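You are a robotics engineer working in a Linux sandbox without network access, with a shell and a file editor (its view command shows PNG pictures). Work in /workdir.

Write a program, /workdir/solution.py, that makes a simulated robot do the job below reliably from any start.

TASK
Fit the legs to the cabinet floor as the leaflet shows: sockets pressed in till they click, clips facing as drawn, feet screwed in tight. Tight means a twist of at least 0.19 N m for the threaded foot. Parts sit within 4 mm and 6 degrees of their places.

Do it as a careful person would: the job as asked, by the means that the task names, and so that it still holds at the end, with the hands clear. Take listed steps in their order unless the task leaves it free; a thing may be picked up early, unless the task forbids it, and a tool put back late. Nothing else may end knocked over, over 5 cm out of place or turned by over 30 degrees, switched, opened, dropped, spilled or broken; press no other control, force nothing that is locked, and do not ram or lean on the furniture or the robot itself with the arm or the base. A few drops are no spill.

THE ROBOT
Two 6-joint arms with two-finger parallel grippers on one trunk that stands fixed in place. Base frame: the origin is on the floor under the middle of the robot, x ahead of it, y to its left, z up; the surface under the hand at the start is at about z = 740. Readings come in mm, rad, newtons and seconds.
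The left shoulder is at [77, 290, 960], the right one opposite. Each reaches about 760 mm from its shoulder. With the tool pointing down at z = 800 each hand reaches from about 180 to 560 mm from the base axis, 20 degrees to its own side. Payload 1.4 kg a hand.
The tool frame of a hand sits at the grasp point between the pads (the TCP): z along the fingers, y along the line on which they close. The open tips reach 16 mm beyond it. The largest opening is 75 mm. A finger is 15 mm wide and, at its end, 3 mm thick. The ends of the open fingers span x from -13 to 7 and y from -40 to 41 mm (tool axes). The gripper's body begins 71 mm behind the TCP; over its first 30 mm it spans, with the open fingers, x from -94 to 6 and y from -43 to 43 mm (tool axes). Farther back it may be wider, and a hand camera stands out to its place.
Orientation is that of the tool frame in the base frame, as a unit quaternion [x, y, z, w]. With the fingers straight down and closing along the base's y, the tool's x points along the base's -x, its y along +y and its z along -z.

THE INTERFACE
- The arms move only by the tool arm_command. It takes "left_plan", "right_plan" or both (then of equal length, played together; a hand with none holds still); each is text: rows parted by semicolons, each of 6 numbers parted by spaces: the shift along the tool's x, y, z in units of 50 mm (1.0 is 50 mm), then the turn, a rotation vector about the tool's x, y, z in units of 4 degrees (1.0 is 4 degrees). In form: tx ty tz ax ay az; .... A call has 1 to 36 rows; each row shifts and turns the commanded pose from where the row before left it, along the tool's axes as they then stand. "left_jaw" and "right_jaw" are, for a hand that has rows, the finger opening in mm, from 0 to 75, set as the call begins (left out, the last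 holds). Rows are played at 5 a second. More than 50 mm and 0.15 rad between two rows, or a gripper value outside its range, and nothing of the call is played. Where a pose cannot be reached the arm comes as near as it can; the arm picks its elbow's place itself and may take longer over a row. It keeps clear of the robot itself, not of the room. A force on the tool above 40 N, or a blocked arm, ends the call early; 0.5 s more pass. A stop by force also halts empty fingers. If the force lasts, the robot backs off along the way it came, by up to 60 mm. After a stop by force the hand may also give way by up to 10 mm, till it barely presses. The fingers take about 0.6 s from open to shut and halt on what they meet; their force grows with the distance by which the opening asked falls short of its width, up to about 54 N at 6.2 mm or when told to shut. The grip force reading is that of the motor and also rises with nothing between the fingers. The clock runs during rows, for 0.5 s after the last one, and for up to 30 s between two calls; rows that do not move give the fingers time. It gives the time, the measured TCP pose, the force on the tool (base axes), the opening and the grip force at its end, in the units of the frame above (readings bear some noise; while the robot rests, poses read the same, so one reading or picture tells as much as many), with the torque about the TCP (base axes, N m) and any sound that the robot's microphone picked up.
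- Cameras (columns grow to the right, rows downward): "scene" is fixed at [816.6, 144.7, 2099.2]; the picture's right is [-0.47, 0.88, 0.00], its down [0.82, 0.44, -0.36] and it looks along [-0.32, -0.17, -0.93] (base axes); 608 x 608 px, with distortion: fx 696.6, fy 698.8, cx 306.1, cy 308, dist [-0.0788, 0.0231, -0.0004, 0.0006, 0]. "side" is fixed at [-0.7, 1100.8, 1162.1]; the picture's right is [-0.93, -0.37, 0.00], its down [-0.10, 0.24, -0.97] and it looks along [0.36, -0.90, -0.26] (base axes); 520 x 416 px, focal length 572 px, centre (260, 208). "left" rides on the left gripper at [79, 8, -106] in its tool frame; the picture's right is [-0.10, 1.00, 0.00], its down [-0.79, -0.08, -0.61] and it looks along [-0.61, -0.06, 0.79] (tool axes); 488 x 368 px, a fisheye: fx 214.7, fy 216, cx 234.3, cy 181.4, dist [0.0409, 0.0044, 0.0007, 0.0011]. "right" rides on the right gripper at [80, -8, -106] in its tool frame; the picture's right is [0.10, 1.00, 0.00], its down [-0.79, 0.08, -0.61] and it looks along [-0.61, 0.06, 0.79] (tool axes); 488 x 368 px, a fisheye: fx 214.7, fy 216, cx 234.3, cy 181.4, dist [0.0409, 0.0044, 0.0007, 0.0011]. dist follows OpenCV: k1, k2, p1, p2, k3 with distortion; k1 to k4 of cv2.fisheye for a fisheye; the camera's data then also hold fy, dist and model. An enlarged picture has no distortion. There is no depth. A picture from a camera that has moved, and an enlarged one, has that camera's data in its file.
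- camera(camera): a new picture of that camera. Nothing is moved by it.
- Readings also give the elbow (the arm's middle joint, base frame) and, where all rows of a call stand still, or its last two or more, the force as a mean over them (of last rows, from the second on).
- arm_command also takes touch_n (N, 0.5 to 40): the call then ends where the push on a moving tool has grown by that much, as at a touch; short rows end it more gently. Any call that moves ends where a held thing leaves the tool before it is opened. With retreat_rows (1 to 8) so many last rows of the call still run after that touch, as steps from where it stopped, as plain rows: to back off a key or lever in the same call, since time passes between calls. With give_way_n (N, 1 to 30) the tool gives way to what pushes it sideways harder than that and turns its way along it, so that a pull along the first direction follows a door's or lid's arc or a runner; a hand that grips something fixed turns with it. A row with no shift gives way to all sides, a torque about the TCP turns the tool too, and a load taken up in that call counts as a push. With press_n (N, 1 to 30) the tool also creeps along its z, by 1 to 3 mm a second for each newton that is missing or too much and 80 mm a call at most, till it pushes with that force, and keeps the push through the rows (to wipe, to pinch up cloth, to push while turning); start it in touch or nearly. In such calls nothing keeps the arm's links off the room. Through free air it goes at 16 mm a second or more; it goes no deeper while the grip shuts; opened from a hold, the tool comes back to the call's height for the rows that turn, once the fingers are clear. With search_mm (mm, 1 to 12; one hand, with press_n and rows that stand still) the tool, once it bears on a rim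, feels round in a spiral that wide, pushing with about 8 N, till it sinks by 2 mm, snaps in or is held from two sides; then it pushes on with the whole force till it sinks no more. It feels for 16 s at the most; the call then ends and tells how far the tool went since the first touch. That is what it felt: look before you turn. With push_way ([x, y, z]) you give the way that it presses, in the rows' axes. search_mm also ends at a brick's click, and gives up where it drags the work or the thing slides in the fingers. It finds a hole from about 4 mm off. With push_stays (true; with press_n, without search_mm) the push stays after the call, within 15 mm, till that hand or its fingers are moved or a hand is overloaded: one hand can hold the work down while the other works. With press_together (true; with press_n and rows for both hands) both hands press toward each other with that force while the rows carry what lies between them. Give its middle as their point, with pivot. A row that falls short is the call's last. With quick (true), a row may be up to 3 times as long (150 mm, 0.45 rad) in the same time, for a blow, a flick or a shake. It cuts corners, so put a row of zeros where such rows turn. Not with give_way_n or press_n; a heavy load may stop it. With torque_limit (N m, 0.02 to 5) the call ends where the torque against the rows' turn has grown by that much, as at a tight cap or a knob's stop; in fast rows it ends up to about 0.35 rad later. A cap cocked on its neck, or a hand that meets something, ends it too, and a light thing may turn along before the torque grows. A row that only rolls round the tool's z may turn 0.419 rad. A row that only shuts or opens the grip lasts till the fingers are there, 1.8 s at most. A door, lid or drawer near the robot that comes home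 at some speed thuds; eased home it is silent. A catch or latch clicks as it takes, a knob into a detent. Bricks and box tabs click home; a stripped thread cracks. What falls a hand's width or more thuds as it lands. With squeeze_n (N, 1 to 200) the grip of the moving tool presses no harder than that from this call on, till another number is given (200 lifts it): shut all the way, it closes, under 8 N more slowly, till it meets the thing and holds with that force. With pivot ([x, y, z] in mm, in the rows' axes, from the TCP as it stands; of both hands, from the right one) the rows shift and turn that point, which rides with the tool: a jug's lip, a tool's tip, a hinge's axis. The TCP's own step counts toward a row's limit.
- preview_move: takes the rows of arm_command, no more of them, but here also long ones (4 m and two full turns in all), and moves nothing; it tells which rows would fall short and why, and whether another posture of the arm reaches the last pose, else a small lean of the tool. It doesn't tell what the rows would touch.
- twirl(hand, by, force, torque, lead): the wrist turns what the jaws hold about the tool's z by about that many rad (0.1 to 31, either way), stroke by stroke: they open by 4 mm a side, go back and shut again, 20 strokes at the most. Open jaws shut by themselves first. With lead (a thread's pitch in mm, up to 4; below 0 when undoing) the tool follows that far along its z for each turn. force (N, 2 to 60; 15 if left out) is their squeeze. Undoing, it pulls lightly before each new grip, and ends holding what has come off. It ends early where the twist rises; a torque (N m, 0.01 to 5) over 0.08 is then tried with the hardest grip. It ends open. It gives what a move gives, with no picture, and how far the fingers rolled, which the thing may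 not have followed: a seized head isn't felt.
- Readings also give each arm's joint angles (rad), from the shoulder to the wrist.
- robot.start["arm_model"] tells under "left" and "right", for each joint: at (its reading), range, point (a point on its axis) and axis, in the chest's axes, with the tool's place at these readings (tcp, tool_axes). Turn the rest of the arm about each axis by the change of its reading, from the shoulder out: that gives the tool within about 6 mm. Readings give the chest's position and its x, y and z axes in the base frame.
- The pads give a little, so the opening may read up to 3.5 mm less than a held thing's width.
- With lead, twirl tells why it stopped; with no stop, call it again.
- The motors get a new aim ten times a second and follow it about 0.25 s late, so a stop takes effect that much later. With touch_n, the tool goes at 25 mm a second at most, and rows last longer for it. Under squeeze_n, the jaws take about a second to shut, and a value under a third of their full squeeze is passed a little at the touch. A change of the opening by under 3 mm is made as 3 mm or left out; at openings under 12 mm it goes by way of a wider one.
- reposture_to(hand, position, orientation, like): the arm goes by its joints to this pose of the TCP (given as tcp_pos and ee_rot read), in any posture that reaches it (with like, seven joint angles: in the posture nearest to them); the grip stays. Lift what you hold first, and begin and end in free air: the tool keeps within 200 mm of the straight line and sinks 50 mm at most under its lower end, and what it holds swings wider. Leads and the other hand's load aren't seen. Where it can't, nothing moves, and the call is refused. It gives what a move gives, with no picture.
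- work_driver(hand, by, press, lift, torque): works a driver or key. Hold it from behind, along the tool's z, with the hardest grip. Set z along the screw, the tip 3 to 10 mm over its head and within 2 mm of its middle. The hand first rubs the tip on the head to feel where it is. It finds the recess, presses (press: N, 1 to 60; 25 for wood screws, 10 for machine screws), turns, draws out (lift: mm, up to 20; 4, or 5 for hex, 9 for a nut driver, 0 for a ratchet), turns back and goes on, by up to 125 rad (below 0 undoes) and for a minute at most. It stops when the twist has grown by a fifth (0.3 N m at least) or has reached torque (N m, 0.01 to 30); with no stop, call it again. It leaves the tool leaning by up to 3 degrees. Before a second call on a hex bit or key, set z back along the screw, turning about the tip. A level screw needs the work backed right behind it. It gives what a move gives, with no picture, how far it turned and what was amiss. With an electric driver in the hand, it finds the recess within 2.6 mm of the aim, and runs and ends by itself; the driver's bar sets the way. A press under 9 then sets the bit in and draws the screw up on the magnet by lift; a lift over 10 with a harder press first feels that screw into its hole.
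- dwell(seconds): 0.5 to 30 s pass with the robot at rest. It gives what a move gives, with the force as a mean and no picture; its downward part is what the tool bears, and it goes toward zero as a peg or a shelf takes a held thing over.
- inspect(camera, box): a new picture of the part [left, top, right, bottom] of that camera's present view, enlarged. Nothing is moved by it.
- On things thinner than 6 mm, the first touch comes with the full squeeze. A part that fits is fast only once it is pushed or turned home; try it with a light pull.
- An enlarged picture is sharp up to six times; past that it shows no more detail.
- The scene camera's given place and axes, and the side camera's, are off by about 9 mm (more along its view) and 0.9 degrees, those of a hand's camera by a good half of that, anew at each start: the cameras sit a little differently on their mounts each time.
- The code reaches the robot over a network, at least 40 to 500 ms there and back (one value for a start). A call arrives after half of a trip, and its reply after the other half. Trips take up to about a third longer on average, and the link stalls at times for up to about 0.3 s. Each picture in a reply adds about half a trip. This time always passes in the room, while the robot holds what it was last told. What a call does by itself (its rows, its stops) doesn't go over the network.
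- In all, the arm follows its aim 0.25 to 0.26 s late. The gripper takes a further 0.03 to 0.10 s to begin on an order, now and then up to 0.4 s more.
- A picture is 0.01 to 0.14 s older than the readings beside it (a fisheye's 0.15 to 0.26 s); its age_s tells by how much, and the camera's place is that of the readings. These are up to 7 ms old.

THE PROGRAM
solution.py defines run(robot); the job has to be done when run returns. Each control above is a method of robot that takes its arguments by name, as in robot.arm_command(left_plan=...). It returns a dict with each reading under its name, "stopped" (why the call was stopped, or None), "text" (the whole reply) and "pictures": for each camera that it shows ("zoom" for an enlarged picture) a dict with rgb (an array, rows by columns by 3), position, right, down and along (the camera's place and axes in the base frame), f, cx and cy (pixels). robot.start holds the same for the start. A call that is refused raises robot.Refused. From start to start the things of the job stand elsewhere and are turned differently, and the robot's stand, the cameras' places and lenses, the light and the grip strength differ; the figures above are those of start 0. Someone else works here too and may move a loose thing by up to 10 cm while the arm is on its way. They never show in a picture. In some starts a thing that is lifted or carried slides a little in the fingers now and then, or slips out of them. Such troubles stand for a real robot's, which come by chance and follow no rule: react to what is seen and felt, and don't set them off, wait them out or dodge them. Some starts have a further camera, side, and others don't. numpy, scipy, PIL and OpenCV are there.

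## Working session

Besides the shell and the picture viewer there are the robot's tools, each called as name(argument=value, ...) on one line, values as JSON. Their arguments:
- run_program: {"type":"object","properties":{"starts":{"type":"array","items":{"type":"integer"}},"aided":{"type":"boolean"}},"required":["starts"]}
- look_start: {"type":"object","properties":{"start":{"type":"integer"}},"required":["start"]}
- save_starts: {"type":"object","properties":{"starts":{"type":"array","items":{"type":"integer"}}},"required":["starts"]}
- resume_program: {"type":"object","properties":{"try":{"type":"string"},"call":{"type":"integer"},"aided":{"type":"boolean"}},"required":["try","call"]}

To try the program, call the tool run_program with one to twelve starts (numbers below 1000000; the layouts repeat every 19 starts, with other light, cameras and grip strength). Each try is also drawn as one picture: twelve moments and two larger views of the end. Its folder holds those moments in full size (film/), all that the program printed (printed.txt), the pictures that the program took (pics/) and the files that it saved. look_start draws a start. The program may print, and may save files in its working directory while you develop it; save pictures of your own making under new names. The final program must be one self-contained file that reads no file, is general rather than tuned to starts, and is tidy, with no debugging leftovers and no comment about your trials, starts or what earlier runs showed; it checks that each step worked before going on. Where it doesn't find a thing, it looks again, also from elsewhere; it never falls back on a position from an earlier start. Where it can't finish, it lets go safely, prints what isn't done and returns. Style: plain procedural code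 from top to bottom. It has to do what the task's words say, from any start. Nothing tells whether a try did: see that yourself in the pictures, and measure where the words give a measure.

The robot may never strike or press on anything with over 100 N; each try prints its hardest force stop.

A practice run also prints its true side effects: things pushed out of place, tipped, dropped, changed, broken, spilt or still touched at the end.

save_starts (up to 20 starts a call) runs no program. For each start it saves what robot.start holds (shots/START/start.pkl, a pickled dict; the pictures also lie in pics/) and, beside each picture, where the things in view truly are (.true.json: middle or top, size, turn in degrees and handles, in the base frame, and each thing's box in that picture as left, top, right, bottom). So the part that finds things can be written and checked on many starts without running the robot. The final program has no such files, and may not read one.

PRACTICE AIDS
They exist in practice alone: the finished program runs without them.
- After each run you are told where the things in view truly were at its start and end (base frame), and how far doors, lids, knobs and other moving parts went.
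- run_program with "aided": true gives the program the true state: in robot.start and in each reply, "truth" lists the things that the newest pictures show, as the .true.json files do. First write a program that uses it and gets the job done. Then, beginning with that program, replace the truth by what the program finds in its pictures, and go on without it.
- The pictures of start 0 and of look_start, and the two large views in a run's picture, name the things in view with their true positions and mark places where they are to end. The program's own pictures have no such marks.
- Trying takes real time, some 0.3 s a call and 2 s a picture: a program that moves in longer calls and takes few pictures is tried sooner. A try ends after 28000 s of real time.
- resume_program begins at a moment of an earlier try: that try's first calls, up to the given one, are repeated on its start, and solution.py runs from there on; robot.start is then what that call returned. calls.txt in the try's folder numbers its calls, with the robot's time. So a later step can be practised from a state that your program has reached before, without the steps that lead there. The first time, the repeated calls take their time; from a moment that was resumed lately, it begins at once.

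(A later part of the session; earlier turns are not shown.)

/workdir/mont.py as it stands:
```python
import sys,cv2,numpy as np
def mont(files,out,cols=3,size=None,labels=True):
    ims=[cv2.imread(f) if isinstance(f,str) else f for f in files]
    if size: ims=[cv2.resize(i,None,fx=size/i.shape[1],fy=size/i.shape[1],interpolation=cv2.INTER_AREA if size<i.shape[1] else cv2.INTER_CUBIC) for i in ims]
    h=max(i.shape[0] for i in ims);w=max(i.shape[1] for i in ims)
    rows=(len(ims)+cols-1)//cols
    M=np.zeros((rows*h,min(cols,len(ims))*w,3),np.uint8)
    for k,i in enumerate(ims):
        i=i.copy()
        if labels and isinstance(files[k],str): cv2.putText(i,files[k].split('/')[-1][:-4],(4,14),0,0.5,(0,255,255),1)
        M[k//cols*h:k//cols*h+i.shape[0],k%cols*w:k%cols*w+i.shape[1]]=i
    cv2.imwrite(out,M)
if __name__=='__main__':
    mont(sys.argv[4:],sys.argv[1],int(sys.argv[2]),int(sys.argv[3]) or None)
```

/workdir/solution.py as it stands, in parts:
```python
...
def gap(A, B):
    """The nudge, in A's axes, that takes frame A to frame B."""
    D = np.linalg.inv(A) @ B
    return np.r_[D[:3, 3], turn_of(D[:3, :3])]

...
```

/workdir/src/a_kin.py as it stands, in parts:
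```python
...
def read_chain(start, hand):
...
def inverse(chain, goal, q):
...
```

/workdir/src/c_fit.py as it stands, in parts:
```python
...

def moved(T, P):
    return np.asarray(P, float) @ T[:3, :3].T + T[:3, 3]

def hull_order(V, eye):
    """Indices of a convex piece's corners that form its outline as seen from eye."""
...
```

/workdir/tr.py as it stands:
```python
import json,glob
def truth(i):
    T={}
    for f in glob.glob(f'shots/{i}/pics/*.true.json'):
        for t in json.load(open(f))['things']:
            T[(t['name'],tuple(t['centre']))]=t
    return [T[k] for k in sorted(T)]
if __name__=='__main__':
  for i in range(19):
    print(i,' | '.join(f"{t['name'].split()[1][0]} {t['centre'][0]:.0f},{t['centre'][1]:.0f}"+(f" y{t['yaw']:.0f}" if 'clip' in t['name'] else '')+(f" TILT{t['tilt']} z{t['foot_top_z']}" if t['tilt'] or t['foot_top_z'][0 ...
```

```bash
cd /workdir && cat dev.py exp_common.py an12.py an11.py; nproc; free -g
```

```text
import glob,pickle,json,time
for f in sorted(glob.glob('/workdir/src/[a-w]_*.py')): exec(compile(open(f).read(),f,'exec'))
from tr import truth
from mont import mont
from scipy.optimize import least_squares
np.set_printoptions(suppress=True,precision=2,linewidth=200)
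OFF={0:(100,0),1:(0,0),2:(50,-50),3:(0,0),4:(50,150),5:(50,-50),6:(100,0),7:(150,50),8:(0,0),9:(100,50),10:(50,0),11:(100,150),12:(150,50),13:(150,0),14:(0,0),15:(0,50),16:(150,150),17:(50,50),18:(0,100)}
def centre(i): return np.array([335+OFF[i%19][0],-105+OFF[i%19][1],0.])
ALL=[(x,y) for x in(-85,85) for y in(-160,160)]
def draw_fit(v,k=1):
    im=cv2.resize(v['rgb'][...,::-1],None,fx=k,fy=k,interpolation=cv2.INTER_CUBIC).copy()
    ok,uv,n,off,hgt,good=v['fit']
    for p,g in zip(uv,good): cv2.circle(im,tuple(np.round((p+0.5)*k-0.5).astype(int)),1,(0,255,0) if g else (0,0,255),-1)
    return im
def draw_fit(v,k=1,gamma=1):
    im=cv2.resize((255*(v['rgb'][...,::-1]/255.)**gamma).astype(np.uint8),None,fx=k,fy=k,interpolation=cv2.INTER_CUBIC).copy()
    if 'hidden' in v:
        im[cv2.resize(v['hidden'],im.shape[1::-1],interpolation=0)>0,0]=110
    if 'fit' in v:
        uv,n,off,hgt=v['fit']
        for p,g in zip(uv,(hgt>0)&(abs(off)<1.2)):
            x,y=np.round((p+0.5)*k-0.5).astype(int);im[y:y+2,x:x+2]=(0,255,0) if g else (0,0,255)
    return im
def tool_of(r,h): return frame(Rot.from_quat(r[h+'_ee_rot']).as_matrix(),r[h+'_tcp_pos'])

import pickle, time
LOG=[]
np.set_printoptions(suppress=True,precision=2,linewidth=200)
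def call(robot,name,**k):
    r=getattr(robot,name)(**k)
    LOG.append((name,k,r))
    return r
def rows_(A,B,step=30,ang=0.12):
    rv=turn_of(A[:3,:3].T@B[:3,:3]);d=B[:3,3]-A[:3,3]
    n=int(max(1,np.ceil(np.linalg.norm(d)/step),np.ceil(np.linalg.norm(rv)/ang)))
    return [np.r_[(A[:3,:3]@turn(rv*i/n)).T@d/n/50,np.degrees(rv/n)/4] for i in range(n)]
def txt(rs): return '; '.join(' '.join('%.6f'%v for v in r) for r in rs)
def dn(p,yaw): return frame(turn([0,0,np.radians(yaw)])@np.diag([-1.,1,-1]),p)
from dev import *
D=pickle.load(open('cal.pkl','rb'))
def loads(ch,q):
    T=np.eye(4);A=[];P=[];M=[]
    cen=[ch['point'][0],(ch['point'][1]+ch['point'][2])/2,(ch['point'][2]+ch['point'][3])/2,ch['point'][4],ch['point'][5],moved(ch['tool'],[-35,0,-90])]
    for a,p,d,c in zip(ch['axis'],ch['point'],q-ch['at'],cen):
        A.append(T[:3,:3]@a);P.append(moved(T,p));R=turn(a*d);T=T@frame(R,p-R@p);M.append(moved(T,c))
    m=np.array([0,1.4,1,.45,.4,.7])
    return np.array([sum(np.cross(M[j]-P[i],[0,0,-9.8e-3*m[j]])@A[i] for j in range(i,6)) for i in range(6)])
for h,(ch,data) in D.items():
    for d in data:d['tau']=loads(ch,d['q'])
    for name,use in(('offs',[1,1,0,0,0,0]),('+mount',[1,1,1,0,0,0]),('+sag',[1,1,1,1,0,0]),('+play',[1,1,1,1,1,0]),('+gsign',[1,1,1,1,1,1])):
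        sd=np.r_[[3,3,2,1e-4,1e-4,1e-4],[.03]*6,[2,1,2,.01,.01,.01],[.01]*6,[.01]*6,[.01]*6]*np.repeat(use,6)
        def pred(z,d):
            z=z*sd;return nudge(z[:6])@forward(ch,d['q']+z[6:12]+z[18:24]*d['tau']+z[24:30]*np.tanh(d['lag']/.004)+z[30:36]*np.tanh(d['tau']/.1))[0]@nudge(z[12:18])
        W=[np.linalg.cholesky(np.linalg.inv(np.linalg.inv(d['H'])+np.diag(np.r_[[.5]*3,[.002]*3]**2))).T for d in data]
        o=least_squares(lambda z:np.concatenate([w@gap(pred(z,d),d['T']) for d,w in zip(data,W)]+[z]),np.zeros(36),loss='soft_l1')
        E=np.array([gap(pred(o.x,d),d['T']) for d in data]);print(h,name,'%.0f'%o.cost,np.median(abs(E[:,:3]),0),np.degrees(np.median(abs(E[:,3:]),0)))
    z=o.x*sd;print(z[:3],z[6:12]*1e3,z[12:15],z[15:18]*1e3,'\nsag',z[18:24]*1e3,'play',z[24:30]*1e3,'gs',z[30:]*1e3)
    if h=='left':
      for d,e in zip(data,E):print(d['g'],d['m'],np.sqrt(np.diag(np.linalg.inv(d['H'])))[:3].max().round(1),e[:3].round(1),np.degrees(e[3:]).round(1),(d['lag']*1e3).round())
from dev import *
import sys
s,L=pickle.load(open('runs/010_start13/log.pkl','rb'));B=frame(p=centre(13))
def tips(w):
    def f(eye):
        P,way,l=outline(finger_pieces(w),eye,DARK,0.4);ok=(P[:,2]>-8);return P[ok],way[ok],l[ok]
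    return f
def joints(ch,r,h):
    M=tool_of(r,h);q=np.array(r[h+'_joint angles'])[ch['used']]
    T,J=forward(ch,q);w=np.r_[[10]*3,[1500]*3]
    e=np.r_[M[:3,3]-T[:3,3],turn_of(M[:3,:3]@T[:3,:3].T)]
    return q+np.linalg.lstsq(np.vstack([J*w[:,None],1500*np.eye(6)]),np.r_[e*w,np.zeros(6)],rcond=None)[0]
D={};ims=[]
for h in('left','right'):
    ch=read_chain(s,h);data=[];X=[]
    for n,k,r in L:
        if 'left_tcp_pos' in r: last=r
        if n=='camera' and k['camera']==h:X.append(np.linalg.inv(tool_of(last,h))@view_of(r['pictures'][h])['T'])
        if n=='inspect' and k['camera']==h:z=view_of(r['pictures']['zoom'])
    mount=frame(Rot.from_matrix([x[:3,:3] for x in X]).mean().as_matrix(),np.mean([x[:3,3] for x in X],0));z['T']=mount
    x,g,m,_=max((fit_edges([z],tips(75),nudge,np.r_[5,5,5,.002,.002,.002],(25,16,10,6,3,2),x=[a,b,0,0,0,0]) for a in(-5,0,5) for b in(-5,0,5)),key=lambda r:r[1])
    print(h,x[:3],np.degrees(x[3:]),g,m);true=np.linalg.inv(nudge(x))@mount
    for n,k,r in L:
        if 'left_tcp_pos' in r: last=r
        if n=='camera' and k['camera']==h:
            v=view_of(r['pictures'][h]);read=v['T']@np.linalg.inv(mount);q=inverse(ch,read,joints(ch,last,h))[0]
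            v['T']=read@true;v['hidden']=paint(v,hand_pieces(75),read,4)|paint(v,[block(*SHELF)],grow=6)
            g,m,H=locate(v,B,ALL,np.r_[[12]*3,[.07]*3],0.14,np.linalg.inv(true))
            data.append(dict(q=q,T=v['T']@np.linalg.inv(true),H=H,g=g,m=m,lag=inverse(ch,last['command'],q)[0]-q));ims.append(draw_fit(v))
    D[h]=(ch,data)
pickle.dump(D,open('cal.pkl','wb'))
2
               total        used        free      shared  buff/cache   available
Mem:               3           0           3           0           0           3
Swap:              0           0           0
```

```bash
cd /workdir && sed -n '/^import pickle/,$p' solution.py; cat tr.py mont.py; python3 -c "
import pickle
s=pickle.load(open('shots/0/start.pkl','rb'))
print(s.keys())
import json
print(json.dumps(s['arm_model'],indent=None)[:3000])
print(s['text'][:1500])
"
```

```text
import pickle, time
LOG=[]
np.set_printoptions(suppress=True,precision=2,linewidth=200)
def call(robot,name,**k):
    r=getattr(robot,name)(**k)
    LOG.append((name,k,r))
    return r
def rows_(A,B,step=30,ang=0.12):
    rv=turn_of(A[:3,:3].T@B[:3,:3]);d=B[:3,3]-A[:3,3]
    n=int(max(1,np.ceil(np.linalg.norm(d)/step),np.ceil(np.linalg.norm(rv)/ang)))
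    return [np.r_[(A[:3,:3]@turn(rv*i/n)).T@d/n/50,np.degrees(rv/n)/4] for i in range(n)]
def txt(rs): return '; '.join(' '.join('%.6f'%v for v in r) for r in rs)
def dn(p,yaw): return frame(turn([0,0,np.radians(yaw)])@np.diag([-1.,1,-1]),p)
def run(robot):
    s=robot.start
    H=('left','right')
    ch={h:read_chain(s,h) for h in H}
    cmd={h:ch[h]['tool'] for h in ch}
    ys=sorted(t['centre'][1] for t in s['truth'] if 'tube' in t['name']);xs=max(t['centre'][0] for t in s['truth'] if 'tube' in t['name'] and t['centre'][1]<0)
    c=np.array([xs-109,ys[0]+262,0]);print(c)
    rng=np.random.default_rng(1)
    def go(h,T,**k):
        r=call(robot,'arm_command',**{h+'_plan':txt(rows_(cmd[h],T,40)+[np.zeros(6)]*3)},**k);cmd[h]=T
        LOG[-1][2]['command']=T
        return r
    go('left',dn([170,520,980],50));go('right',dn([170,-520,980],-50))
    call(robot,'camera',camera='scene')
    for h,sg in(('left',1),('right',-1)):
        go(h,dn(c+[-90,sg*100,930],-sg*20))
        go(h,dn(c+[-90,sg*100,850],-sg*20))
        call(robot,'camera',camera=h);call(robot,'inspect',camera=h,box=[154,101,314,261])
        go(h,dn(c+[-90,sg*100,930],-sg*20))
        n=0
        while n<22:
            p=c+[rng.uniform(-130,90),sg*rng.uniform(0,400 if n%2 else 200),0];p[2]=rng.uniform(900,940)
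            rad=np.degrees(np.arctan2(p[1]-sg*300,p[0]-60))
            T=dn(p,rad+rng.uniform(-70,70))@frame(turn([0,-np.radians(rng.uniform(-10,35)),0]))
            q,e=inverse(ch[h],T,ch[h]['at'])
            if e>0.1 or q[2]<0.6 or q[3]>1.45 or abs(q[5])>1.9 or np.hypot(p[0]-60,p[1]-sg*300)<250:continue
            q0=inverse(ch[h],cmd[h],ch[h]['at'])[0]
            W=[cmd[h]]+[forward(ch[h],q0+(q-q0)*f)[0] for f in np.linspace(0,1,5)[1:]]
            R=sum([rows_(a,b,40) for a,b in zip(W,W[1:])],[])+[np.zeros(6)]*3
            if len(R)>36 or min(w[2,3] for w in W)<895:continue
            r=call(robot,'arm_command',**{h+'_plan':txt(R)});cmd[h]=T;r['command']=T;n+=1
            if 'short' in r['text'] or r['stopped']:print(r['text'])
            call(robot,'camera',camera=h)
        go(h,dn(c+[-90,sg*200,950],0));go(h,dn([170,sg*520,980],50*sg))
    pickle.dump((s,LOG),open('log.pkl','wb'))
import json,glob
def truth(i):
    T={}
    for f in glob.glob(f'shots/{i}/pics/*.true.json'):
        for t in json.load(open(f))['things']:
            T[(t['name'],tuple(t['centre']))]=t
    return [T[k] for k in sorted(T)]
if __name__=='__main__':
  for i in range(19):
    print(i,' | '.join(f"{t['name'].split()[1][0]} {t['centre'][0]:.0f},{t['centre'][1]:.0f}"+(f" y{t['yaw']:.0f}" if 'clip' in t['name'] else '')+(f" TILT{t['tilt']} z{t['foot_top_z']}" if t['tilt'] or t['foot_top_z'][0]!=752 else '') for t in truth(i)))
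import sys,cv2,numpy as np
def mont(files,out,cols=3,size=None,labels=True):
    ims=[cv2.imread(f) if isinstance(f,str) else f for f in files]
    if size: ims=[cv2.resize(i,None,fx=size/i.shape[1],fy=size/i.shape[1],interpolation=cv2.INTER_AREA if size<i.shape[1] else cv2.INTER_CUBIC) for i in ims]
    h=max(i.shape[0] for i in ims);w=max(i.shape[1] for i in ims)
    rows=(len(ims)+cols-1)//cols
    M=np.zeros((rows*h,min(cols,len(ims))*w,3),np.uint8)
    for k,i in enumerate(ims):
        i=i.copy()
        if labels and isinstance(files[k],str): cv2.putText(i,files[k].split('/')[-1][:-4],(4,14),0,0.5,(0,255,255),1)
        M[k//cols*h:k//cols*h+i.shape[0],k%cols*w:k%cols*w+i.shape[1]]=i
    cv2.imwrite(out,M)
if __name__=='__main__':
    mont(sys.argv[4:],sys.argv[1],int(sys.argv[2]),int(sys.argv[3]) or None)
dict_keys(['stopped', 'text', 'clock', 'left_tcp_pos', 'left_ee_rot', 'left_wrist_force', 'left_torque', 'left_gripper_width', 'left_grip_force', 'left_joint angles', 'left_elbow', 'right_tcp_pos', 'right_ee_rot', 'right_wrist_force', 'right_torque', 'right_gripper_width', 'right_grip_force', 'right_joint angles', 'right_elbow', 'chest position', 'chest axes', 'pictures', 'arm_model'])
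{"left": {"at": [0.52849, 0.24033, 0.00017, 1.58965, 1.30673, 1.56067, 0.51714], "range": [[-2.58309, 3.01942], [-1.53589, 2.05949], [0.0, 0.0], [0.03491, 3.05433], [-1.53589, 1.53589], [0.03491, 3.10669], [-2.05949, 2.05949]], "point": [[60.0, 300.0, -40.9], [77.3, 289.9, 0.0], [77.3, 289.9, 0.0], [131.5, 258.2, 256.4], [349.3, 131.0, 251.6], [383.8, 111.0, 177.8], [349.6, 130.5, 142.3]], "axis": [[0.0, 0.0, -1.0], [0.5042, 0.8636, 0.0], [0.0, 0.0, 0.0], [0.5042, 0.8636, 0.0], [0.5042, 0.8636, 0.0], [0.8636, -0.5042, 0.0049], [0.0009, 0.0112, 0.9999]], "slides": [false, false, false, false, false, false, false], "tcp": [305.5, 129.5, 11.4], "tool_axes": [[-0.9999, 0.0114, 0.0007], [0.0114, 0.9999, -0.0112], [-0.0009, -0.0112, -0.9999]]}, "right": {"at": [-0.58818, 0.09617, 0.0, 1.55753, 1.48248, 1.58546, -0.57858], "range": [[-2.58309, 3.01942], [-1.53589, 2.05949], [0.0, 0.0], [0.03491, 3.05433], [-1.53589, 1.53589], [0.03491, 3.10669], [-2.05949, 2.05949]], "point": [[60.0, -300.0, -40.9], [76.7, -311.1, 0.0], [76.7, -311.1, 0.0], [97.7, -325.1, 262.8], [305.0, -463.4, 302.3], [338.2, -485.5, 228.5], [305.2, -464.2, 193.0]], "axis": [[0.0, 0.0, 1.0], [0.5549, 0.8319, 0.0], [0.0, 0.0, 0.0], [0.5549, 0.8319, 0.0], [0.5549, 0.8319, 0.0], [-0.8319, 0.5549, -0.0054], [-0.0036, -0.0152, -0.9999]], "slides": [false, false, false, false, false, false, false], "tcp": [260.7, -465.7, 62.1], "tool_axes": [[-0.9999, 0.0096, 0.0035], [0.0096, 0.9998, -0.0152], [-0.0036, -0.0152, -0.9999]]}}
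clock: 0.0
left_tcp_pos: [305.4, 129.4, 971.3]
left_ee_rot: [0.006, 1.0, -0.005, 0.0]
left_wrist_force: [-0.5, 0.2, -0.3]
left_torque: [0.0, 0.0, -0.01]
left_gripper_width: 74.9
left_grip_force: 0.1
left_joint angles: [0.529, 0.241, 0.0, 1.59, 1.307, 1.56, 0.517]
left_elbow: [132.0, 257.9, 1216.0]
right_tcp_pos: [260.6, -465.9, 1022.0]
right_ee_rot: [0.005, 1.0, -0.008, -0.002]
right_wrist_force: [0.2, 0.2, 0.4]
right_torque: [-0.02, -0.03, -0.03]
right_gripper_width: 74.9
right_grip_force: 0.0
right_joint angles: [-0.588, 0.096, 0.0, 1.557, 1.482, 1.585, -0.579]
right_elbow: [98.2, -325.1, 1222.9]
chest position: [0.0, -0.1, 960.0]
chest axes: [[1.0, -0.0002, 0.0], [0.0002, 1.0, 0.0], [0.0, 0.0, 1.0]]
```

View /workdir/start0/pics/000_scene.png

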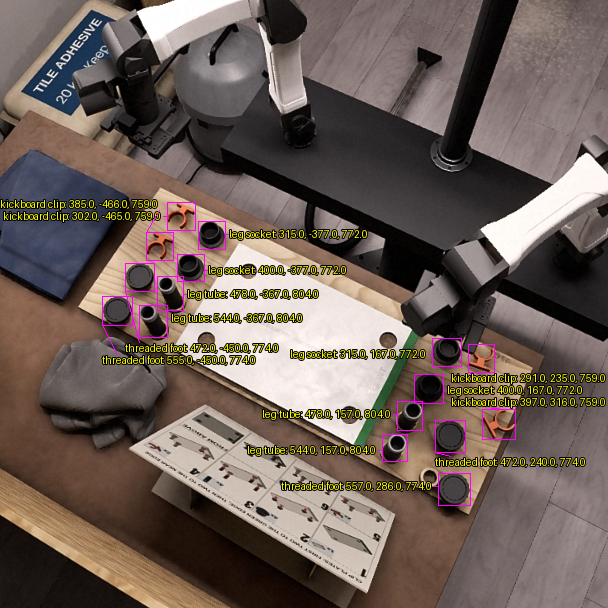

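View /workdir/start0/pics/000_side.png

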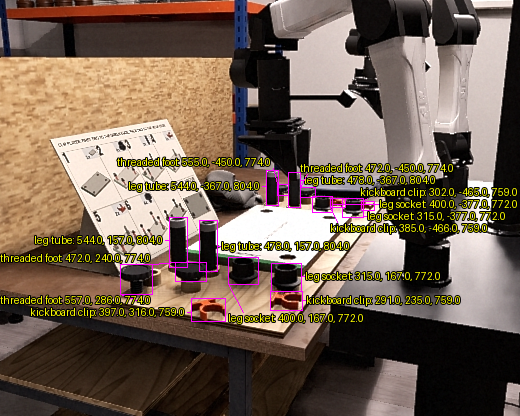

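```bash
cd /workdir && python3 tr.py; ls pics runs/010_start13 runs/005_start14
```

```text
0 c 291,235 y98 | c 302,-465 y-92 | c 385,-466 y-84 | c 397,316 y53 | s 315,-377 | s 315,167 | s 400,-377 | s 400,167 | t 478,-367 | t 478,157 | t 544,-367 | t 544,157 | f 472,-450 | f 472,240 | f 555,-450 | f 557,286
1 c 202,-465 y-92 | c 275,237 y97 | c 285,-466 y-84 | c 485,324 y93 TILT28 z[740.0, 774.0] | s 215,-377 | s 215,167 | s 300,-377 | s 300,167 | t 378,-367 | t 396,309 | t 444,-367 | t 461,200 | f 289,322 | f 372,-450 | f 372,240 | f 455,-450
2 c 252,-515 y-92 | c 252,206 y-96 | c 335,-516 y-84 | c 335,204 y-88 | s 243,133 | s 265,-427 | s 350,-427 | s 350,117 | t 289,279 | t 428,-417 | t 494,-417 | t 494,107 | f 413,270 | f 422,-500 | f 452,178 | f 505,-500
3 c 202,-465 y-92 | c 202,256 y-96 | c 285,-466 y-84 | c 315,315 y96 | s 205,-385 | s 215,167 | s 300,-377 | s 300,167 | t 374,319 | t 378,-367 | t 378,157 | t 444,-367 | f 372,-450 | f 372,240 | f 455,-450 | f 566,292 TILT180 z[740.0, 784.0]
4 c 252,-315 y-92 | c 335,-316 y-84 | c 339,428 y160 | c 429,469 y176 | s 265,-227 | s 265,317 | s 350,-227 | s 350,317 | t 262,380 | t 428,-217 | t 491,353 | t 494,-217 | f 422,-300 | f 422,390 | f 505,-300 | f 553,444 TILT60 z[715.0, 804.0]
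5 c 252,-515 y-92 | c 259,114 y-47 | c 271,200 y-172 | c 335,-516 y-84 | s 265,-427 | s 350,-427 | s 409,272 | s 504,265 | t 274,273 | t 428,-417 | t 494,-417 | t 494,107 | f 422,-500 | f 422,190 | f 505,-500 | f 505,190
6 c 302,-465 y-92 | c 302,256 y-96 | c 385,-466 y-84 | c 399,262 y-13 | s 315,-377 | s 315,167 | s 400,-377 | s 400,167 | t 463,300 | t 478,-367 | t 517,329 | t 544,-367 | f 472,-450 | f 472,240 | f 555,-450 | f 555,240
7 c 344,-404 y143 | c 376,283 y-76 | c 435,-416 y-84 | c 550,373 y78 | s 365,-327 | s 377,207 | s 450,-315 | s 450,217 | t 477,371 | t 528,-317 | t 594,-317 | t 594,207 | f 404,369 | f 522,-400 | f 605,-400 | f 728,370 TILT180 z[740.0, 784.0]
8 c 202,-465 y-92 | c 285,-466 y-84 | c 286,304 y106 | c 409,308 y76 | s 215,-377 | s 215,167 | s 300,-377 | s 318,164 | t 378,-367 | t 378,157 | t 444,-367 | t 445,195 | f 372,-450 | f 372,240 | f 451,-479 | f 503,269 TILT59 z[724.0, 796.0]
9 c 294,-394 y103 | c 325,377 y83 | c 385,-416 y-84 | c 403,351 y119 | s 294,-316 | s 306,210 | s 400,-327 | s 400,217 | t 327,287 | t 478,-317 | t 478,207 | t 544,-317 | f 472,-400 | f 482,325 | f 542,-428 | f 563,368
10 c 252,-465 y-92 | c 335,-466 y-84 | c 335,254 y-88 | c 426,309 y73 | s 265,-377 | s 265,167 | s 350,-377 | s 350,167 | t 363,322 | t 427,158 | t 428,-367 | t 494,-367 | f 422,-450 | f 422,240 | f 505,-450 | f 622,285 TILT180 z[740.0, 784.0]
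11 c 302,-315 y-92 | c 331,466 y173 | c 367,-311 y-7 | c 485,470 y70 | s 315,-227 | s 315,317 | s 400,-227 | s 400,317 | t 390,419 | t 478,-217 | t 479,307 | t 544,-217 | f 472,-300 | f 555,-300 | f 555,390 | f 560,472
12 c 352,-415 y-92 | c 435,-416 y-84 | c 435,304 y-88 | c 504,363 y-93 | s 351,211 | s 365,-327 | s 450,-327 | s 450,217 | t 364,353 | t 528,-317 | t 594,-317 | t 594,207 | f 522,-400 | f 522,290 | f 605,-400 | f 651,303 TILT60 z[715.0, 805.0]
13 c 352,-465 y-92 | c 355,272 y99 | c 426,310 y-141 | c 435,-466 y-84 | s 354,180 | s 365,-377 | s 450,-377 | s 454,185 | t 528,157 | t 537,-416 | t 594,-367 | t 594,157 | f 524,-483 | f 590,312 | f 605,-450 | f 605,240
14 c 202,256 y-96 | c 207,-463 y-30 | c 250,320 y175 | c 285,-466 y-84 | s 215,-377 | s 215,167 | s 278,244 | s 300,-377 | t 378,-367 | t 392,312 | t 444,-367 | t 444,157 | f 372,-450 | f 374,206 | f 455,-450 | f 455,240
15 c 196,360 y71 | c 202,-415 y-92 | c 285,-416 y-84 | c 285,304 y-88 | s 212,252 | s 215,-327 | s 300,-327 | s 300,217 | t 332,363 | t 378,-317 | t 378,207 | t 444,-317 | f 372,-400 | f 372,290 | f 455,-400 | f 470,327
16 c 352,-315 y-92 | c 359,456 y-173 | c 435,-316 y-84 | c 597,468 y-116 | s 365,-227 | s 370,331 | s 450,-227 | s 450,317 | t 528,-217 | t 528,307 | t 594,-217 | t 594,307 | f 475,417 | f 522,-300 | f 605,-300 | f 605,390
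17 c 251,323 y147 | c 252,-415 y-92 | c 335,-416 y-84 | c 335,321 y143 | s 243,-319 | s 265,217 | s 350,-327 | s 350,217 | t 428,-317 | t 428,207 | t 524,-339 | t 602,356 TILT90 z[733.0, 778.0] | f 422,-432 | f 466,366 | f 505,-400 | f 505,290
18 c 202,-365 y-92 | c 202,356 y-96 | c 275,-361 y118 | c 300,416 y11 | s 208,-284 | s 215,267 | s 300,-277 | s 330,252 TILT1 z[752.0, 794.0] | t 377,402 | t 378,-267 | t 444,-267 | t 444,257 | f 280,349 | f 375,-382 | f 447,392 | f 455,-350
pics:

runs/005_start14:
calls.txt
film.png
log.pkl
printed.txt
solution.py

runs/010_start13:
calls.txt
film
film.png
log.pkl
pics
printed.txt
solution.py
```

```bash
cd /workdir && cat > an13.py <<'E'
from dev import *
s,L=pickle.load(open('runs/010_start13/log.pkl','rb'))
ch={h:read_chain(s,h) for h in('left','right')}
print(s['left_tcp_pos'],s['right_tcp_pos'],s['left_joint angles'],s['right_joint angles'])
k0=0
for n,k,r in L:
    if n=='arm_command':
        h='left' if 'left_plan' in k else 'right'
        q=np.array(r[h+'_joint angles'])[ch[h]['used']]
        qc,e=inverse(ch[h],r['command'],q)
        print(h,r['clock'],r['command'][:3,3].round(),np.array(r[h+'_tcp_pos']),q,((qc-q)*1e3).round(),'%.1f'%e,[l for l in r['text'].split('\n') if ':' not in l[:22]][:2])
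        k0+=1
        if k0 in(1,3):print(r['text'])
E
python3 an13.py | cut -c1-260 | head -110
```

```text
[259.7, 463.9, 967.5] [264.5, -459.9, 969.3] [-0.59, 0.096, 0.0, 1.777, 1.283, 1.578, -0.581] [-0.569, 0.101, 0.0, 1.765, 1.286, 1.578, -0.56]
left 2.9 [170. 520. 980.] [168.6 520.8 974.1] [-1.07  0.08  1.77  1.31  1.58 -0.21] [ -4. -16. -10.   9. -10.  14.] 0.0 ["left joints allow a turn about the tool's z of: [1.92, -2.443]"]
clock: 2.9
left_tcp_pos: [168.6, 520.8, 974.1]
left_ee_rot: [-0.415, 0.91, -0.001, -0.01]
left_wrist_force: [0.8, 0.0, -2.2]
left_mean force: [0.16, -0.06, -2.12]
left_torque: [0.1, 0.03, -0.05]
left_gripper_width: 74.9
left_grip_force: 0.0
left_joint angles: [-1.068, 0.079, 0.0, 1.77, 1.309, 1.581, -0.213]
left_elbow: [80.0, 336.1, 1222.9]
right_tcp_pos: [264.6, -459.9, 969.3]
right_ee_rot: [0.004, 1.0, 0.0, -0.007]
right_wrist_force: [0.7, 0.2, -0.5]
right_mean force: [0.04, -0.22, 0.08]
right_torque: [-0.02, 0.01, -0.03]
right_gripper_width: 74.9
right_grip_force: 0.0
right_joint angles: [-0.569, 0.101, 0.0, 1.765, 1.286, 1.578, -0.56]
right_elbow: [98.9, -325.1, 1222.9]
left joints allow a turn about the tool's z of: [1.92, -2.443]
chest position: [0.0, 0.2, 960.1]
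chest axes: [[1.0, 0.0, 0.0], [0.0, 1.0, 0.0], [0.0, 0.0, 1.0]]
right 5.9 [ 170. -520.  980.] [ 171.4 -526.4  977.4] [-1.07  0.08  1.75  1.3   1.58 -0.21] [ -2. -16.   8.  16. -10.  10.] 0.0 ["right joints allow a turn about the tool's z of: [2.443, -1.92]"]
left 10.2 [395. -54. 930.] [378.1 -10.  935.5] [0.72 0.89 0.73 1.49 1.56 0.5 ] [  53.  379. -691.   51.    9.  -69.] 70.3 ['left hand out of reach, approached as far as the arm can: row 15 (row 15: joint 4 at its end (1 is at the shoulder); short by 15.0 mm an
clock: 10.2
left_tcp_pos: [378.1, -10.0, 935.5]
left_ee_rot: [0.113, 0.993, -0.017, 0.016]
left_wrist_force: [-6.3, 4.8, -3.2]
left_torque: [-0.05, -0.01, 0.05]
left_gripper_width: 74.9
left_grip_force: 0.0
left_joint angles: [0.723, 0.885, 0.0, 0.726, 1.485, 1.562, 0.496]
left_elbow: [227.8, 152.1, 1127.0]
left hand out of reach, approached as far as the arm can: row 15 (row 15: joint 4 at its end (1 is at the shoulder); short by 15.0 mm and 0.035 rad)
right_tcp_pos: [171.1, -526.2, 977.4]
right_ee_rot: [0.418, 0.908, -0.006, 0.0]
right_wrist_force: [1.3, -4.4, 0.8]
right_torque: [-0.05, 0.03, 0.03]
right_gripper_width: 74.9
right_grip_force: 0.1
right_joint angles: [-1.072, 0.079, 0.0, 1.754, 1.302, 1.581, -0.209]
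right_elbow: [79.0, -335.8, 1223.0]
left joints allow a turn about the tool's z of: [0.175, -1.571]
chest position: [0.0, 0.2, 960.1]
chest axes: [[1.0, -0.0001, 0.0], [0.0001, 1.0, 0.0], [0.0, 0.0, 1.0]]
left 12.1 [395. -54. 850.] [375.4  -7.9 856.2] [0.72 0.9  1.03 1.21 1.56 0.49] [  53.  415. -772.  328.    9.  -60.] 14.8 ["left joints allow a turn about the tool's z of: [2.618, -1.571]"]
left 14.8 [395. -54. 930.] [372.9  -4.2 929.7] [0.72 0.89 0.75 1.5  1.56 0.48] [  55.  377. -717.   40.    9.  -58.] 70.3 ["left joints allow a turn about the tool's z of: [2.618, -1.571]"]
left 18.2 [496.  17. 924.] [466.5  76.7 918.5] [ 0.46  0.55  1.38  0.83  1.31 -0.54] [  76.  244. -417.  156.  -19.  -37.] 0.0 ["left joints allow a turn about the tool's z of: [1.396, -2.618]"]
left 20.9 [467.  50. 930.] [440.2 103.6 928. ] [ 0.41  0.43  1.51  0.88  1.22 -0.83] [  75.  225. -355.  149.  -20.  -35.] 0.0 ["left joints allow a turn about the tool's z of: [1.222, -2.967]"]
left 26.0 [373.  17. 934.] [349.   62.6 933. ] [0.66 0.39 1.52 1.11 1.72 0.93] [  55.  199. -305.   98.    7.  -39.] 0.0 ["left joints allow a turn about the tool's z of: [3.142, -1.047]"]
left 28.8 [417. -68. 926.] [392.2  -9.9 930.7] [0.84 0.48 1.45 0.83 2.   0.82] [  39.  225. -331.   61.  -16.  -83.] 0.0 ["left joints allow a turn about the tool's z of: [2.967, -1.222]"]
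left 33.1 [388. -58. 936.] [366.2  -8.7 943.1] [ 0.79  0.52  1.3   1.01  1.55 -0.11] [  35.  278. -432.  173.  -29.  -70.] 0.0 ["left joints allow a turn about the tool's z of: [1.92, -2.269]"]
left 37.4 [360. 115. 937.] [320.  157.8 939.1] [ 0.62 -0.07  2.07  0.84  1.97  0.88] [  34.  187. -174.  -54.   -4.  -53.] 0.0 ["left joints allow a turn about the tool's z of: [3.142, -1.047]"]
left 41.9 [369.  11. 907.] [342.5  61.6 913. ] [ 0.72  0.48  1.48  1.09  1.56 -0.21] [  49.  246. -367.  135.  -14.  -72.] 0.0 ["left joints allow a turn about the tool's z of: [1.92, -2.269]"]
left 45.4 [499.  18. 935.] [463.2  79.  941.2] [0.53 0.49 1.38 0.84 1.72 0.33] [  68.  288. -441.  143.   -2.  -18.] 0.0 ["left joints allow a turn about the tool's z of: [2.443, -1.745]"]
left 48.2 [424. -39. 939.] [404.2  10.5 940.4] [0.74 0.5  1.36 0.93 1.87 0.71] [  47.  228. -359.  130.   -9.  -47.] 0.0 ["left joints allow a turn about the tool's z of: [2.793, -1.222]"]
left 53.4 [372.  41. 909.] [345.6  85.  908.8] [ 0.66  0.32  1.71  0.95  1.42 -0.81] [  43.  188. -267.   94.  -18.  -63.] 0.0 ["left joints allow a turn about the tool's z of: [1.222, -2.967]"]
left 58.6 [441.  41. 925.] [407.4  92.5 932.2] [0.53 0.46 1.43 1.03 1.67 0.48] [  65.  271. -405.  147.    6.  -18.] 0.0 ["left joints allow a turn about the tool's z of: [2.618, -1.571]"]
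left 62.9 [423.   4. 938.] [395.1  57.2 935.9] [ 0.53  0.29  1.71  0.71  1.17 -0.68] [  62.  202. -286.   80.  -27.  -47.] 0.0 ["left joints allow a turn about the tool's z of: [1.396, -2.793]"]
left 68.0 [422.  46. 910.] [389.9  99.3 916.2] [0.56 0.37 1.62 0.94 1.79 0.87] [  68.  241. -337.  105.    7.  -30.] 0.0 ["left joints allow a turn about the tool's z of: [3.142, -1.047]"]
left 71.6 [479.   1. 932.] [448.4  66.4 936. ] [0.57 0.43 1.5  0.74 1.73 0.29] [  70.  255. -377.  109.  -29.  -47.] 0.0 ["left joints allow a turn about the tool's z of: [2.443, -1.745]"]
left 74.3 [372.  39. 922.] [349.7  84.4 922.7] [0.64 0.31 1.68 0.96 1.73 0.69] [  59.  181. -250.   68.   -9.  -37.] 0.0 ["left joints allow a turn about the tool's z of: [2.967, -1.396]"]
left 77.8 [390. 227. 906.] [347.4 273.4 911.4] [0.09 0.29 1.77 1.11 1.58 0.01] [ 121.  219. -282.   92.   -7.   10.] 0.0 ["left joints allow a turn about the tool's z of: [2.094, -2.094]"]
left 81.4 [397. -47. 918.] [370.5   2.3 925.1] [0.88 0.51 1.41 1.04 2.11 1.24] [  23.  212. -308.   53.   -1.  -76.] 0.0 ["left joints allow a turn about the tool's z of: [3.491, -0.698]"]
left 85.7 [381. -10. 904.] [354.2  37.8 910.9] [0.7  0.62 1.27 1.2  1.59 0.29] [  46.  302. -493.  204.  -11.  -66.] 0.0 ["left joints allow a turn about the tool's z of: [2.443, -1.745]"]
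left 90.1 [457.  23. 913.] [426.5  78.8 909.6] [ 0.47  0.54  1.41  1.04  1.14 -1.17] [  72.  242. -406.  156.  -16.  -38.] 0.0 ["left joints allow a turn about the tool's z of: [0.873, -3.316]"]
left 96.1 [384.   1. 914.] [361.7  46.3 911.2] [0.66 0.5  1.45 1.09 1.68 0.92] [  56.  213. -352.  138.    9.  -38.] 0.0 ["left joints allow a turn about the tool's z of: [3.142, -1.047]"]
left 101.2 [373.  31. 925.] [345.3  82.5 930.1] [ 0.77  0.5   1.41  1.28  1.64 -0.76] [  48.  254. -388.  148.   -3.  -71.] 0.0 ["left joints allow a turn about the tool's z of: [1.222, -2.967]"]
left 106.3 [533. 161. 937.] [479.6 222.9 928.6] [0.2  0.49 1.41 0.94 1.71 0.39] [ 106.  262. -447.  144.   13.   16.] 0.0 ["left joints allow a turn about the tool's z of: [2.443, -1.571]"]
left 109.2 [395.  46. 950.] [362.7  97.3 952.7] [0.52 0.5  1.31 1.33 1.58 0.61] [  67.  297. -474.  182.   -5.  -23.] 0.0 ["left joints allow a turn about the tool's z of: [2.793, -1.396]"]
left 113.4 [170. 520. 980.] [ 89.3 539.8 978.5] [-1.38  0.03  1.8   1.31  1.58 -0.39] [303.  30. -38.   9.  -7. 192.] 0.0 ["left joints allow a turn about the tool's z of: [1.745, -2.618]"]
right 117.0 [ 395. -254.  930.] [ 393.7 -252.2  932.6] [ 0.16  0.42  1.5   1.21  1.56 -0.18] [ -1.  14.  -9.   3.   7. -12.] 0.0 ["right joints allow a turn about the tool's z of: [2.269, -1.92]"]
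right 118.9 [ 395. -254.  850.] [ 397.  -251.8  857.2] [ 0.16  0.5   1.69  0.94  1.56 -0.18] [ -1.  10.  17. -18.   7. -10.] 0.0 ["right joints allow a turn about the tool's z of: [2.269, -1.92]"]
right 121.8 [ 395. -254.  930.] [ 395.6 -252.9  923.8] [ 0.16  0.45  1.49  1.21  1.56 -0.18] [  2. -21.   3.   3.   7.  -6.] 0.0 ["right joints allow a turn about the tool's z of: [2.269, -1.92]"]
right 125.6 [ 391. -159.  903.] [ 391.5 -162.6  897.6] [ 0.36  0.34  1.74  0.95  1.28 -1.14] [  6. -24.  14. -13. -10.  -8.] 0.0 ["right joints allow a turn about the tool's z of: [3.316, -0.873]"]
right 130.8 [ 416. -374.  922.] [ 413.5 -372.3  925.4] [-0.21  0.37  1.59  1.02  1.56 -0.01] [  1.  17. -12.  -0.  11.  12.] 0.0 ["right joints allow a turn about the tool's z of: [2.094, -2.094]"]
right 133.5 [ 440. -266.  925.] [ 436.6 -266.2  930.1] [0.06 0.44 1.47 1.1  1.64 0.57] [  1.  27. -20.   7.   8.  10.] 0.0 ["right joints allow a turn about the tool's z of: [1.396, -2.793]"]
right 136.2 [ 402. -209.  939.] [ 406.8 -209.   934.7] [0.19 0.37 1.55 1.18 1.66 1.13] [  7. -26.  17.   8.  11.  15.] 0.0 ["right joints allow a turn about the tool's z of: [0.873, -3.316]"]
right 139.0 [ 368. -282.  902.] [ 367.4 -284.2  897.3] [-0.1   0.36  1.76  1.11  1.5   0.9 ] [  3. -20.   6.  -6. -12. -11.] 0.0 ["right joints allow a turn about the tool's z of: [1.047, -3.142]"]
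right 141.7 [ 415. -385.  932.] [ 413.8 -380.9  935.3] [-0.28  0.45  1.44  1.2   1.58  0.53] [ -2.  22. -21.  11.  14. -11.] 0.0 ["right joints allow a turn about the tool's z of: [1.571, -2.618]"]
right 146.8 [ 536. -303.  905.] [ 528.3 -307.8  908.6] [-0.07  0.6   1.33  0.88  1.24 -0.73] [  7.  20. -14. -21. -12. -13.] 0.0 ["right joints allow a turn about the tool's z of: [2.793, -1.222]"]
right 152.0 [ 394. -405.  908.] [ 400.3 -403.1  903.6] [-0.31  0.33  1.74  0.91  1.68  0.59] [ -6. -23.  13.  11.  12.  11.] 0.0 ["right joints allow a turn about the tool's z of: [1.396, -2.793]"]
right 155.5 [ 470. -250.  922.] [ 461.9 -248.8  921.9] [0.17 0.36 1.62 0.84 1.85 0.7 ] [ -3.  17. -17. -13.   9.   6.] 0.0 ["right joints allow a turn about the tool's z of: [1.222, -2.793]"]
right 159.1 [ 416. -519.  921.] [ 416.3 -523.2  924.4] [-0.61  0.81  0.92  1.43  1.57  0.44] [  4.  19. -12.  16. -12. -10.] 0.0 ["right joints allow a turn about the tool's z of: [1.571, -2.618]"]
right 165.0 [ 538. -164.  933.] [ 537.  -166.9  922.8] [ 0.2   0.69  1.15  0.94  1.19 -0.75] [  1. -26.   9. -11. -14. -11.] 0.0 ["right joints allow a turn about the tool's z of: [2.967, -1.222]"]
right 169.3 [ 501. -218.  918.] [ 500.8 -215.4  909.7] [0.19 0.61 1.3  0.94 1.61 0.13] [ -3. -32.  20. -17.  10.  13.] 0.0 ["right joints allow a turn about the tool's z of: [1.92, -2.269]"]
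right 172.0 [ 439. -289.  908.] [ 439.2 -287.1  903.6] [0.03 0.4  1.63 0.9  1.65 0.34] [ -3. -27.  19. -16.   7.  10.] 0.0 ["right joints allow a turn about the tool's z of: [1.745, -2.443]"]
right 176.3 [ 449. -203.  939.] [ 451.  -206.5  934.1] [ 0.19  0.29  1.69  0.76  1.35 -0.46] [  6. -24.  20. -16. -12.  -8.] 0.0 ["right joints allow a turn about the tool's z of: [2.618, -1.571]"]
right 179.9 [ 434. -343.  932.] [ 431.9 -341.1  934.6] [-0.01  0.48  1.41  1.25  1.58 -1.05] [  0.  18. -15.   9.  10. -11.] 0.0 ["right joints allow a turn about the tool's z of: [3.316, -0.873]"]
right 182.5 [ 460. -410.  915.] [ 451.5 -408.3  920.2] [-0.22  0.56  1.32  1.21  1.45 -1.13] [ -3.  24. -18. -17. -10. -13.] 0.0 ["right joints allow a turn about the tool's z of: [3.316, -0.873]"]
right 187.6 [ 421. -317.  919.] [ 421.4 -317.9  914. ] [-0.1   0.5   1.46  1.16  1.59  0.5 ] [  4. -29.  21. -16.   5.   9.] 0.0 ["right joints allow a turn about the tool's z of: [1.571, -2.618]"]
right 190.5 [ 403. -283.  922.] [ 404.  -282.2  917.8] [0.03 0.39 1.59 1.08 1.59 0.23] [  2. -32.  24. -19.   5. -11.] 0.0 ["right joints allow a turn about the tool's z of: [1.92, -2.269]"]
right 194.8 [ 401. -352.  929.] [ 400.  -349.   930.9] [-0.02  0.48  1.45  1.3   1.65 -0.75] [ -2.  18. -16.  10.  14.  -9.] 0.0 ["right joints allow a turn about the tool's z of: [2.967, -1.222]"]
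right 197.5 [ 505. -330.  917.] [ 504.2 -330.2  922.7] [-0.03  0.84  0.86  1.37  1.55 -0.49] [-4. 20. -9.  1. -8. 13.] 0.0 ["right joints allow a turn about the tool's z of: [2.618, -1.571]"]
right 201.0 [ 416. -238.  919.] [ 415.  -240.7  915.1] [ 0.15  0.28  1.75  0.89  1.36 -0.72] [  2. -20.  13. -17. -12. -12.] 0.0 ["right joints allow a turn about the tool's z of: [2.967, -1.222]"]
right 206.9 [ 479. -502.  908.] [ 479.4 -500.8  913.1] [-0.49  0.84  0.89  1.32  1.67  0.92] [  1.  18. -14.  10.  10.  11.] 0.0 ["right joints allow a turn about the tool's z of: [1.047, -3.142]"]
right 211.2 [ 395. -354.  950.] [ 398.4 -356.6  945.9] [-0.14  0.45  1.4   1.29  1.58 -0.13] [  3. -21.  12.   3.  -9. -12.] 0.0 ["right joints allow a turn about the tool's z of: [2.269, -1.92]"]
right 214.2 [ 170. -520.  980.] [ 168.2 -519.   976.6] [-1.07  0.07  1.77  1.31  1.58 -0.19] [  0.  -3. -13.   7.  -9.  -9.] 0.0 ["right joints allow a turn about the tool's z of: [2.443, -1.92]"]
```

```bash
cd /workdir && python3 an12.py | grep -v '^[0-9]' | cut -c1-220
```

```text
left offs 112 [0.74 0.83 0.65] [0.15 0.11 0.13]
left +mount 95 [0.67 0.86 0.75] [0.11 0.08 0.15]
left +sag 85 [0.47 0.62 0.6 ] [0.07 0.12 0.14]
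left +play 83 [0.39 0.6  0.55] [0.04 0.1  0.14]
left +gsign 81 [0.49 0.59 0.66] [0.03 0.07 0.13]
[12.58  3.04 -0.94] [  0.4  -27.97  19.88  18.48 -13.83  47.59] [-0.9   0.67 -0.  ] [ 3.61  0.61 -6.15] 
sag [ 0.    1.94  1.8   0.99  9.72 -0.  ] play [ 0.04 -2.33 -1.87 -2.73 -0.99 -0.61] gs [ 0.   -2.33  1.87 10.15 -1.18 -0.02]
right offs 130 [1.03 0.95 0.56] [0.15 0.2  0.11]
right +mount 108 [0.64 0.78 0.58] [0.12 0.19 0.16]
right +sag 96 [0.55 0.92 0.63] [0.1  0.09 0.13]
right +play 53 [0.35 0.6  0.13] [0.06 0.12 0.07]
right +gsign 51 [0.34 0.49 0.22] [0.08 0.1  0.07]
[23.27  1.97 -4.52] [ -5.32 -26.89  14.01  77.46 -14.99 -43.67] [-0.5   0.32  0.61] [ 5.05  1.97 -4.45] 
sag [-0.    1.79  0.78  5.44 -2.07 -0.03] play [-3.54 -2.77 -0.47 -0.98 -1.29 -1.38] gs [-0.   -2.28  1.42  2.94  2.88 -0.29]
```

```bash
cd /workdir
cp -r src src_old_ctx2
cat > src/a_kin.py <<'E'
import cv2
import numpy as np
from scipy.spatial.transform import Rotation as Rot

UP = np.array([0.0, 0.0, 1.0])

def frame(R=np.eye(3), p=(0, 0, 0)):
    T = np.zeros(np.broadcast_shapes(np.shape(R)[:-2], np.shape(p)[:-1]) + (4, 4))
    T[..., :3, :3] = R
    T[..., :3, 3] = p
    T[..., 3, 3] = 1
    return T

def turn(v):
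    v = np.array(v, float)
    return Rot.from_rotvec(v.reshape(-1, 3)).as_matrix().reshape(v.shape + (3,))

def turn_of(R):
    return Rot.from_matrix(np.reshape(R, (-1, 3, 3))).as_rotvec().reshape(np.shape(R)[:-1])

def unit(v):
    return v / (np.linalg.norm(v, axis=-1, keepdims=True) + 1e-12)

def moved(T, P):
    P = np.asarray(P, float)
    return P @ np.swapaxes(T[..., :3, :3], -1, -2) + (T[..., None, :3, 3] if P.ndim > 1 else T[..., :3, 3])

def nudge(x):
    return frame(turn(x[..., 3:]), x[..., :3])

def gap(A, B):
    """The nudge, in A's axes, that takes frame A to frame B."""
    D = np.linalg.inv(A) @ B
    return np.concatenate([D[..., :3, 3], turn_of(D[..., :3, :3])], -1)

def raised(T, by):
    return frame(p=np.multiply.outer(by, UP)) @ T

def read_chain(start, hand):
    model = start["arm_model"][hand]
    used = [i for i, a in enumerate(model["axis"]) if np.linalg.norm(a) > 0.5]
    origin = np.round(np.array(start["chest position"], float))
    axis, point = unit(np.array(model["axis"], float)[used]), np.array(model["point"])[used] + origin
    twist = np.zeros((6, 4, 4))
    twist[:, :3, :3] = np.cross(np.eye(3), axis[:, None])
    twist[:, :3, 3] = np.cross(point, axis)
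    axes = Rot.from_matrix(np.array(model["tool_axes"], float).T).as_matrix()
    return {"used": used, "at": np.array(model["at"])[used], "range": np.array(model["range"])[used],
            "point": point, "axis": axis, "twist": twist, "tool": frame(axes, np.array(model["tcp"]) + origin)}

def skeleton(chain, q):
    """The tool's pose, and the axis of each joint with a point on it."""
    d = (q - chain["at"])[..., None, None]
    links = np.eye(4) + np.sin(d) * chain["twist"] + (1 - np.cos(d)) * (chain["twist"] @ chain["twist"])
    for i in range(1, 6):
        links[..., i, :, :] = links[..., i - 1, :, :] @ links[..., i, :, :]
    axes = (links[..., :3, :3] @ chain["axis"][..., None])[..., 0]
    points = (links[..., :3, :3] @ chain["point"][..., None])[..., 0] + links[..., :3, 3]
    return links[..., 5, :, :] @ chain["tool"], axes, points

def forward(chain, q):
    """The tool's pose and its Jacobian in the base's axes."""
    T, axes, points = skeleton(chain, q)
    return T, np.swapaxes(np.concatenate([np.cross(axes, T[..., None, :3, 3] - points), axes], -1), -1, -2)

def inverse(chain, goal, q, margin=0.0):
    """Joint angles near q for one pose or many, and by how many mm each misses."""
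    q = np.broadcast_to(q, goal.shape[:-2] + (6,))
    for _ in range(25):
        T, J = forward(chain, q)
        miss = np.concatenate([goal[..., :3, 3] - T[..., :3, 3],
                               300 * turn_of(goal[..., :3, :3] @ np.swapaxes(T[..., :3, :3], -1, -2))], -1)
        if np.abs(miss).max() < 1e-3:
            break
        J[..., 3:, :] *= 300
        Jt = np.swapaxes(J, -1, -2)
        d = np.linalg.solve(Jt @ J + 9 * np.eye(6), Jt @ miss[..., None])[..., 0]
        d *= np.minimum(1, 0.5 / (np.abs(d).max(-1, keepdims=True) + 1e-12))
        q = np.clip(q + d, chain["range"][:, 0] + margin, chain["range"][:, 1] - margin)
    return q, np.linalg.norm(miss, axis=-1)
E
python3 - <<'E'
import re
s=open('/workdir/src/c_fit.py').read()
s=s.replace('''def moved(T, P):
    return np.asarray(P, float) @ T[:3, :3].T + T[:3, 3]

''','')
open('/workdir/src/c_fit.py','w').write(s)
E
cat > t1.py <<'E'
from dev import *
s=pickle.load(open('shots/0/start.pkl','rb'))
ch=read_chain(s,'left')
q=ch['at']+0.3
T,J=forward(ch,q);print(T,J)
print((forward(ch,q+[0,1e-6,0,0,0,0])[0]-T)[:3,3]*1e6)
t=time.time()
for i in range(100):forward(ch,q)
print((time.time()-t)*10,'ms')
t=time.time();print(inverse(ch,T,ch['at']),q,time.time()-t)
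Q=ch['at']+np.random.uniform(-.3,.2,(2000,6));G=forward(ch,Q)[0]
t=time.time();q2,e=inverse(ch,G,ch['at']);print(time.time()-t,np.mean(e<.01),abs(q2-Q).max())
E
python3 t1.py
```

```text
[[ -0.91   0.28  -0.29 175.92]
 [ -0.04   0.67   0.74 198.43]
 [  0.4    0.69  -0.6  911.84]
 [  0.     0.     0.     1.  ]] [[-101.57  -32.56 -185.6   -86.65  132.99  -12.2 ]
 [-115.92   35.49  202.32   94.45  104.3   -29.33]
 [  -0.   -133.17    2.58  208.04   10.46  -30.42]
 [   0.      0.74    0.74    0.74    0.42    0.29]
 [   0.      0.68    0.68    0.68   -0.46   -0.74]
 [  -1.     -0.      0.      0.     -0.78    0.6 ]]
[ -32.56   35.49 -133.17]
0.06039619445800781 ms
(array([0.83, 0.54, 1.89, 1.54, 1.86, 0.82]), np.float64(28.321630850528354)) [0.83 0.54 1.89 1.61 1.86 0.82] 0.01053309440612793
0.047070980072021484 1.0 2.641411948722805e-06
```

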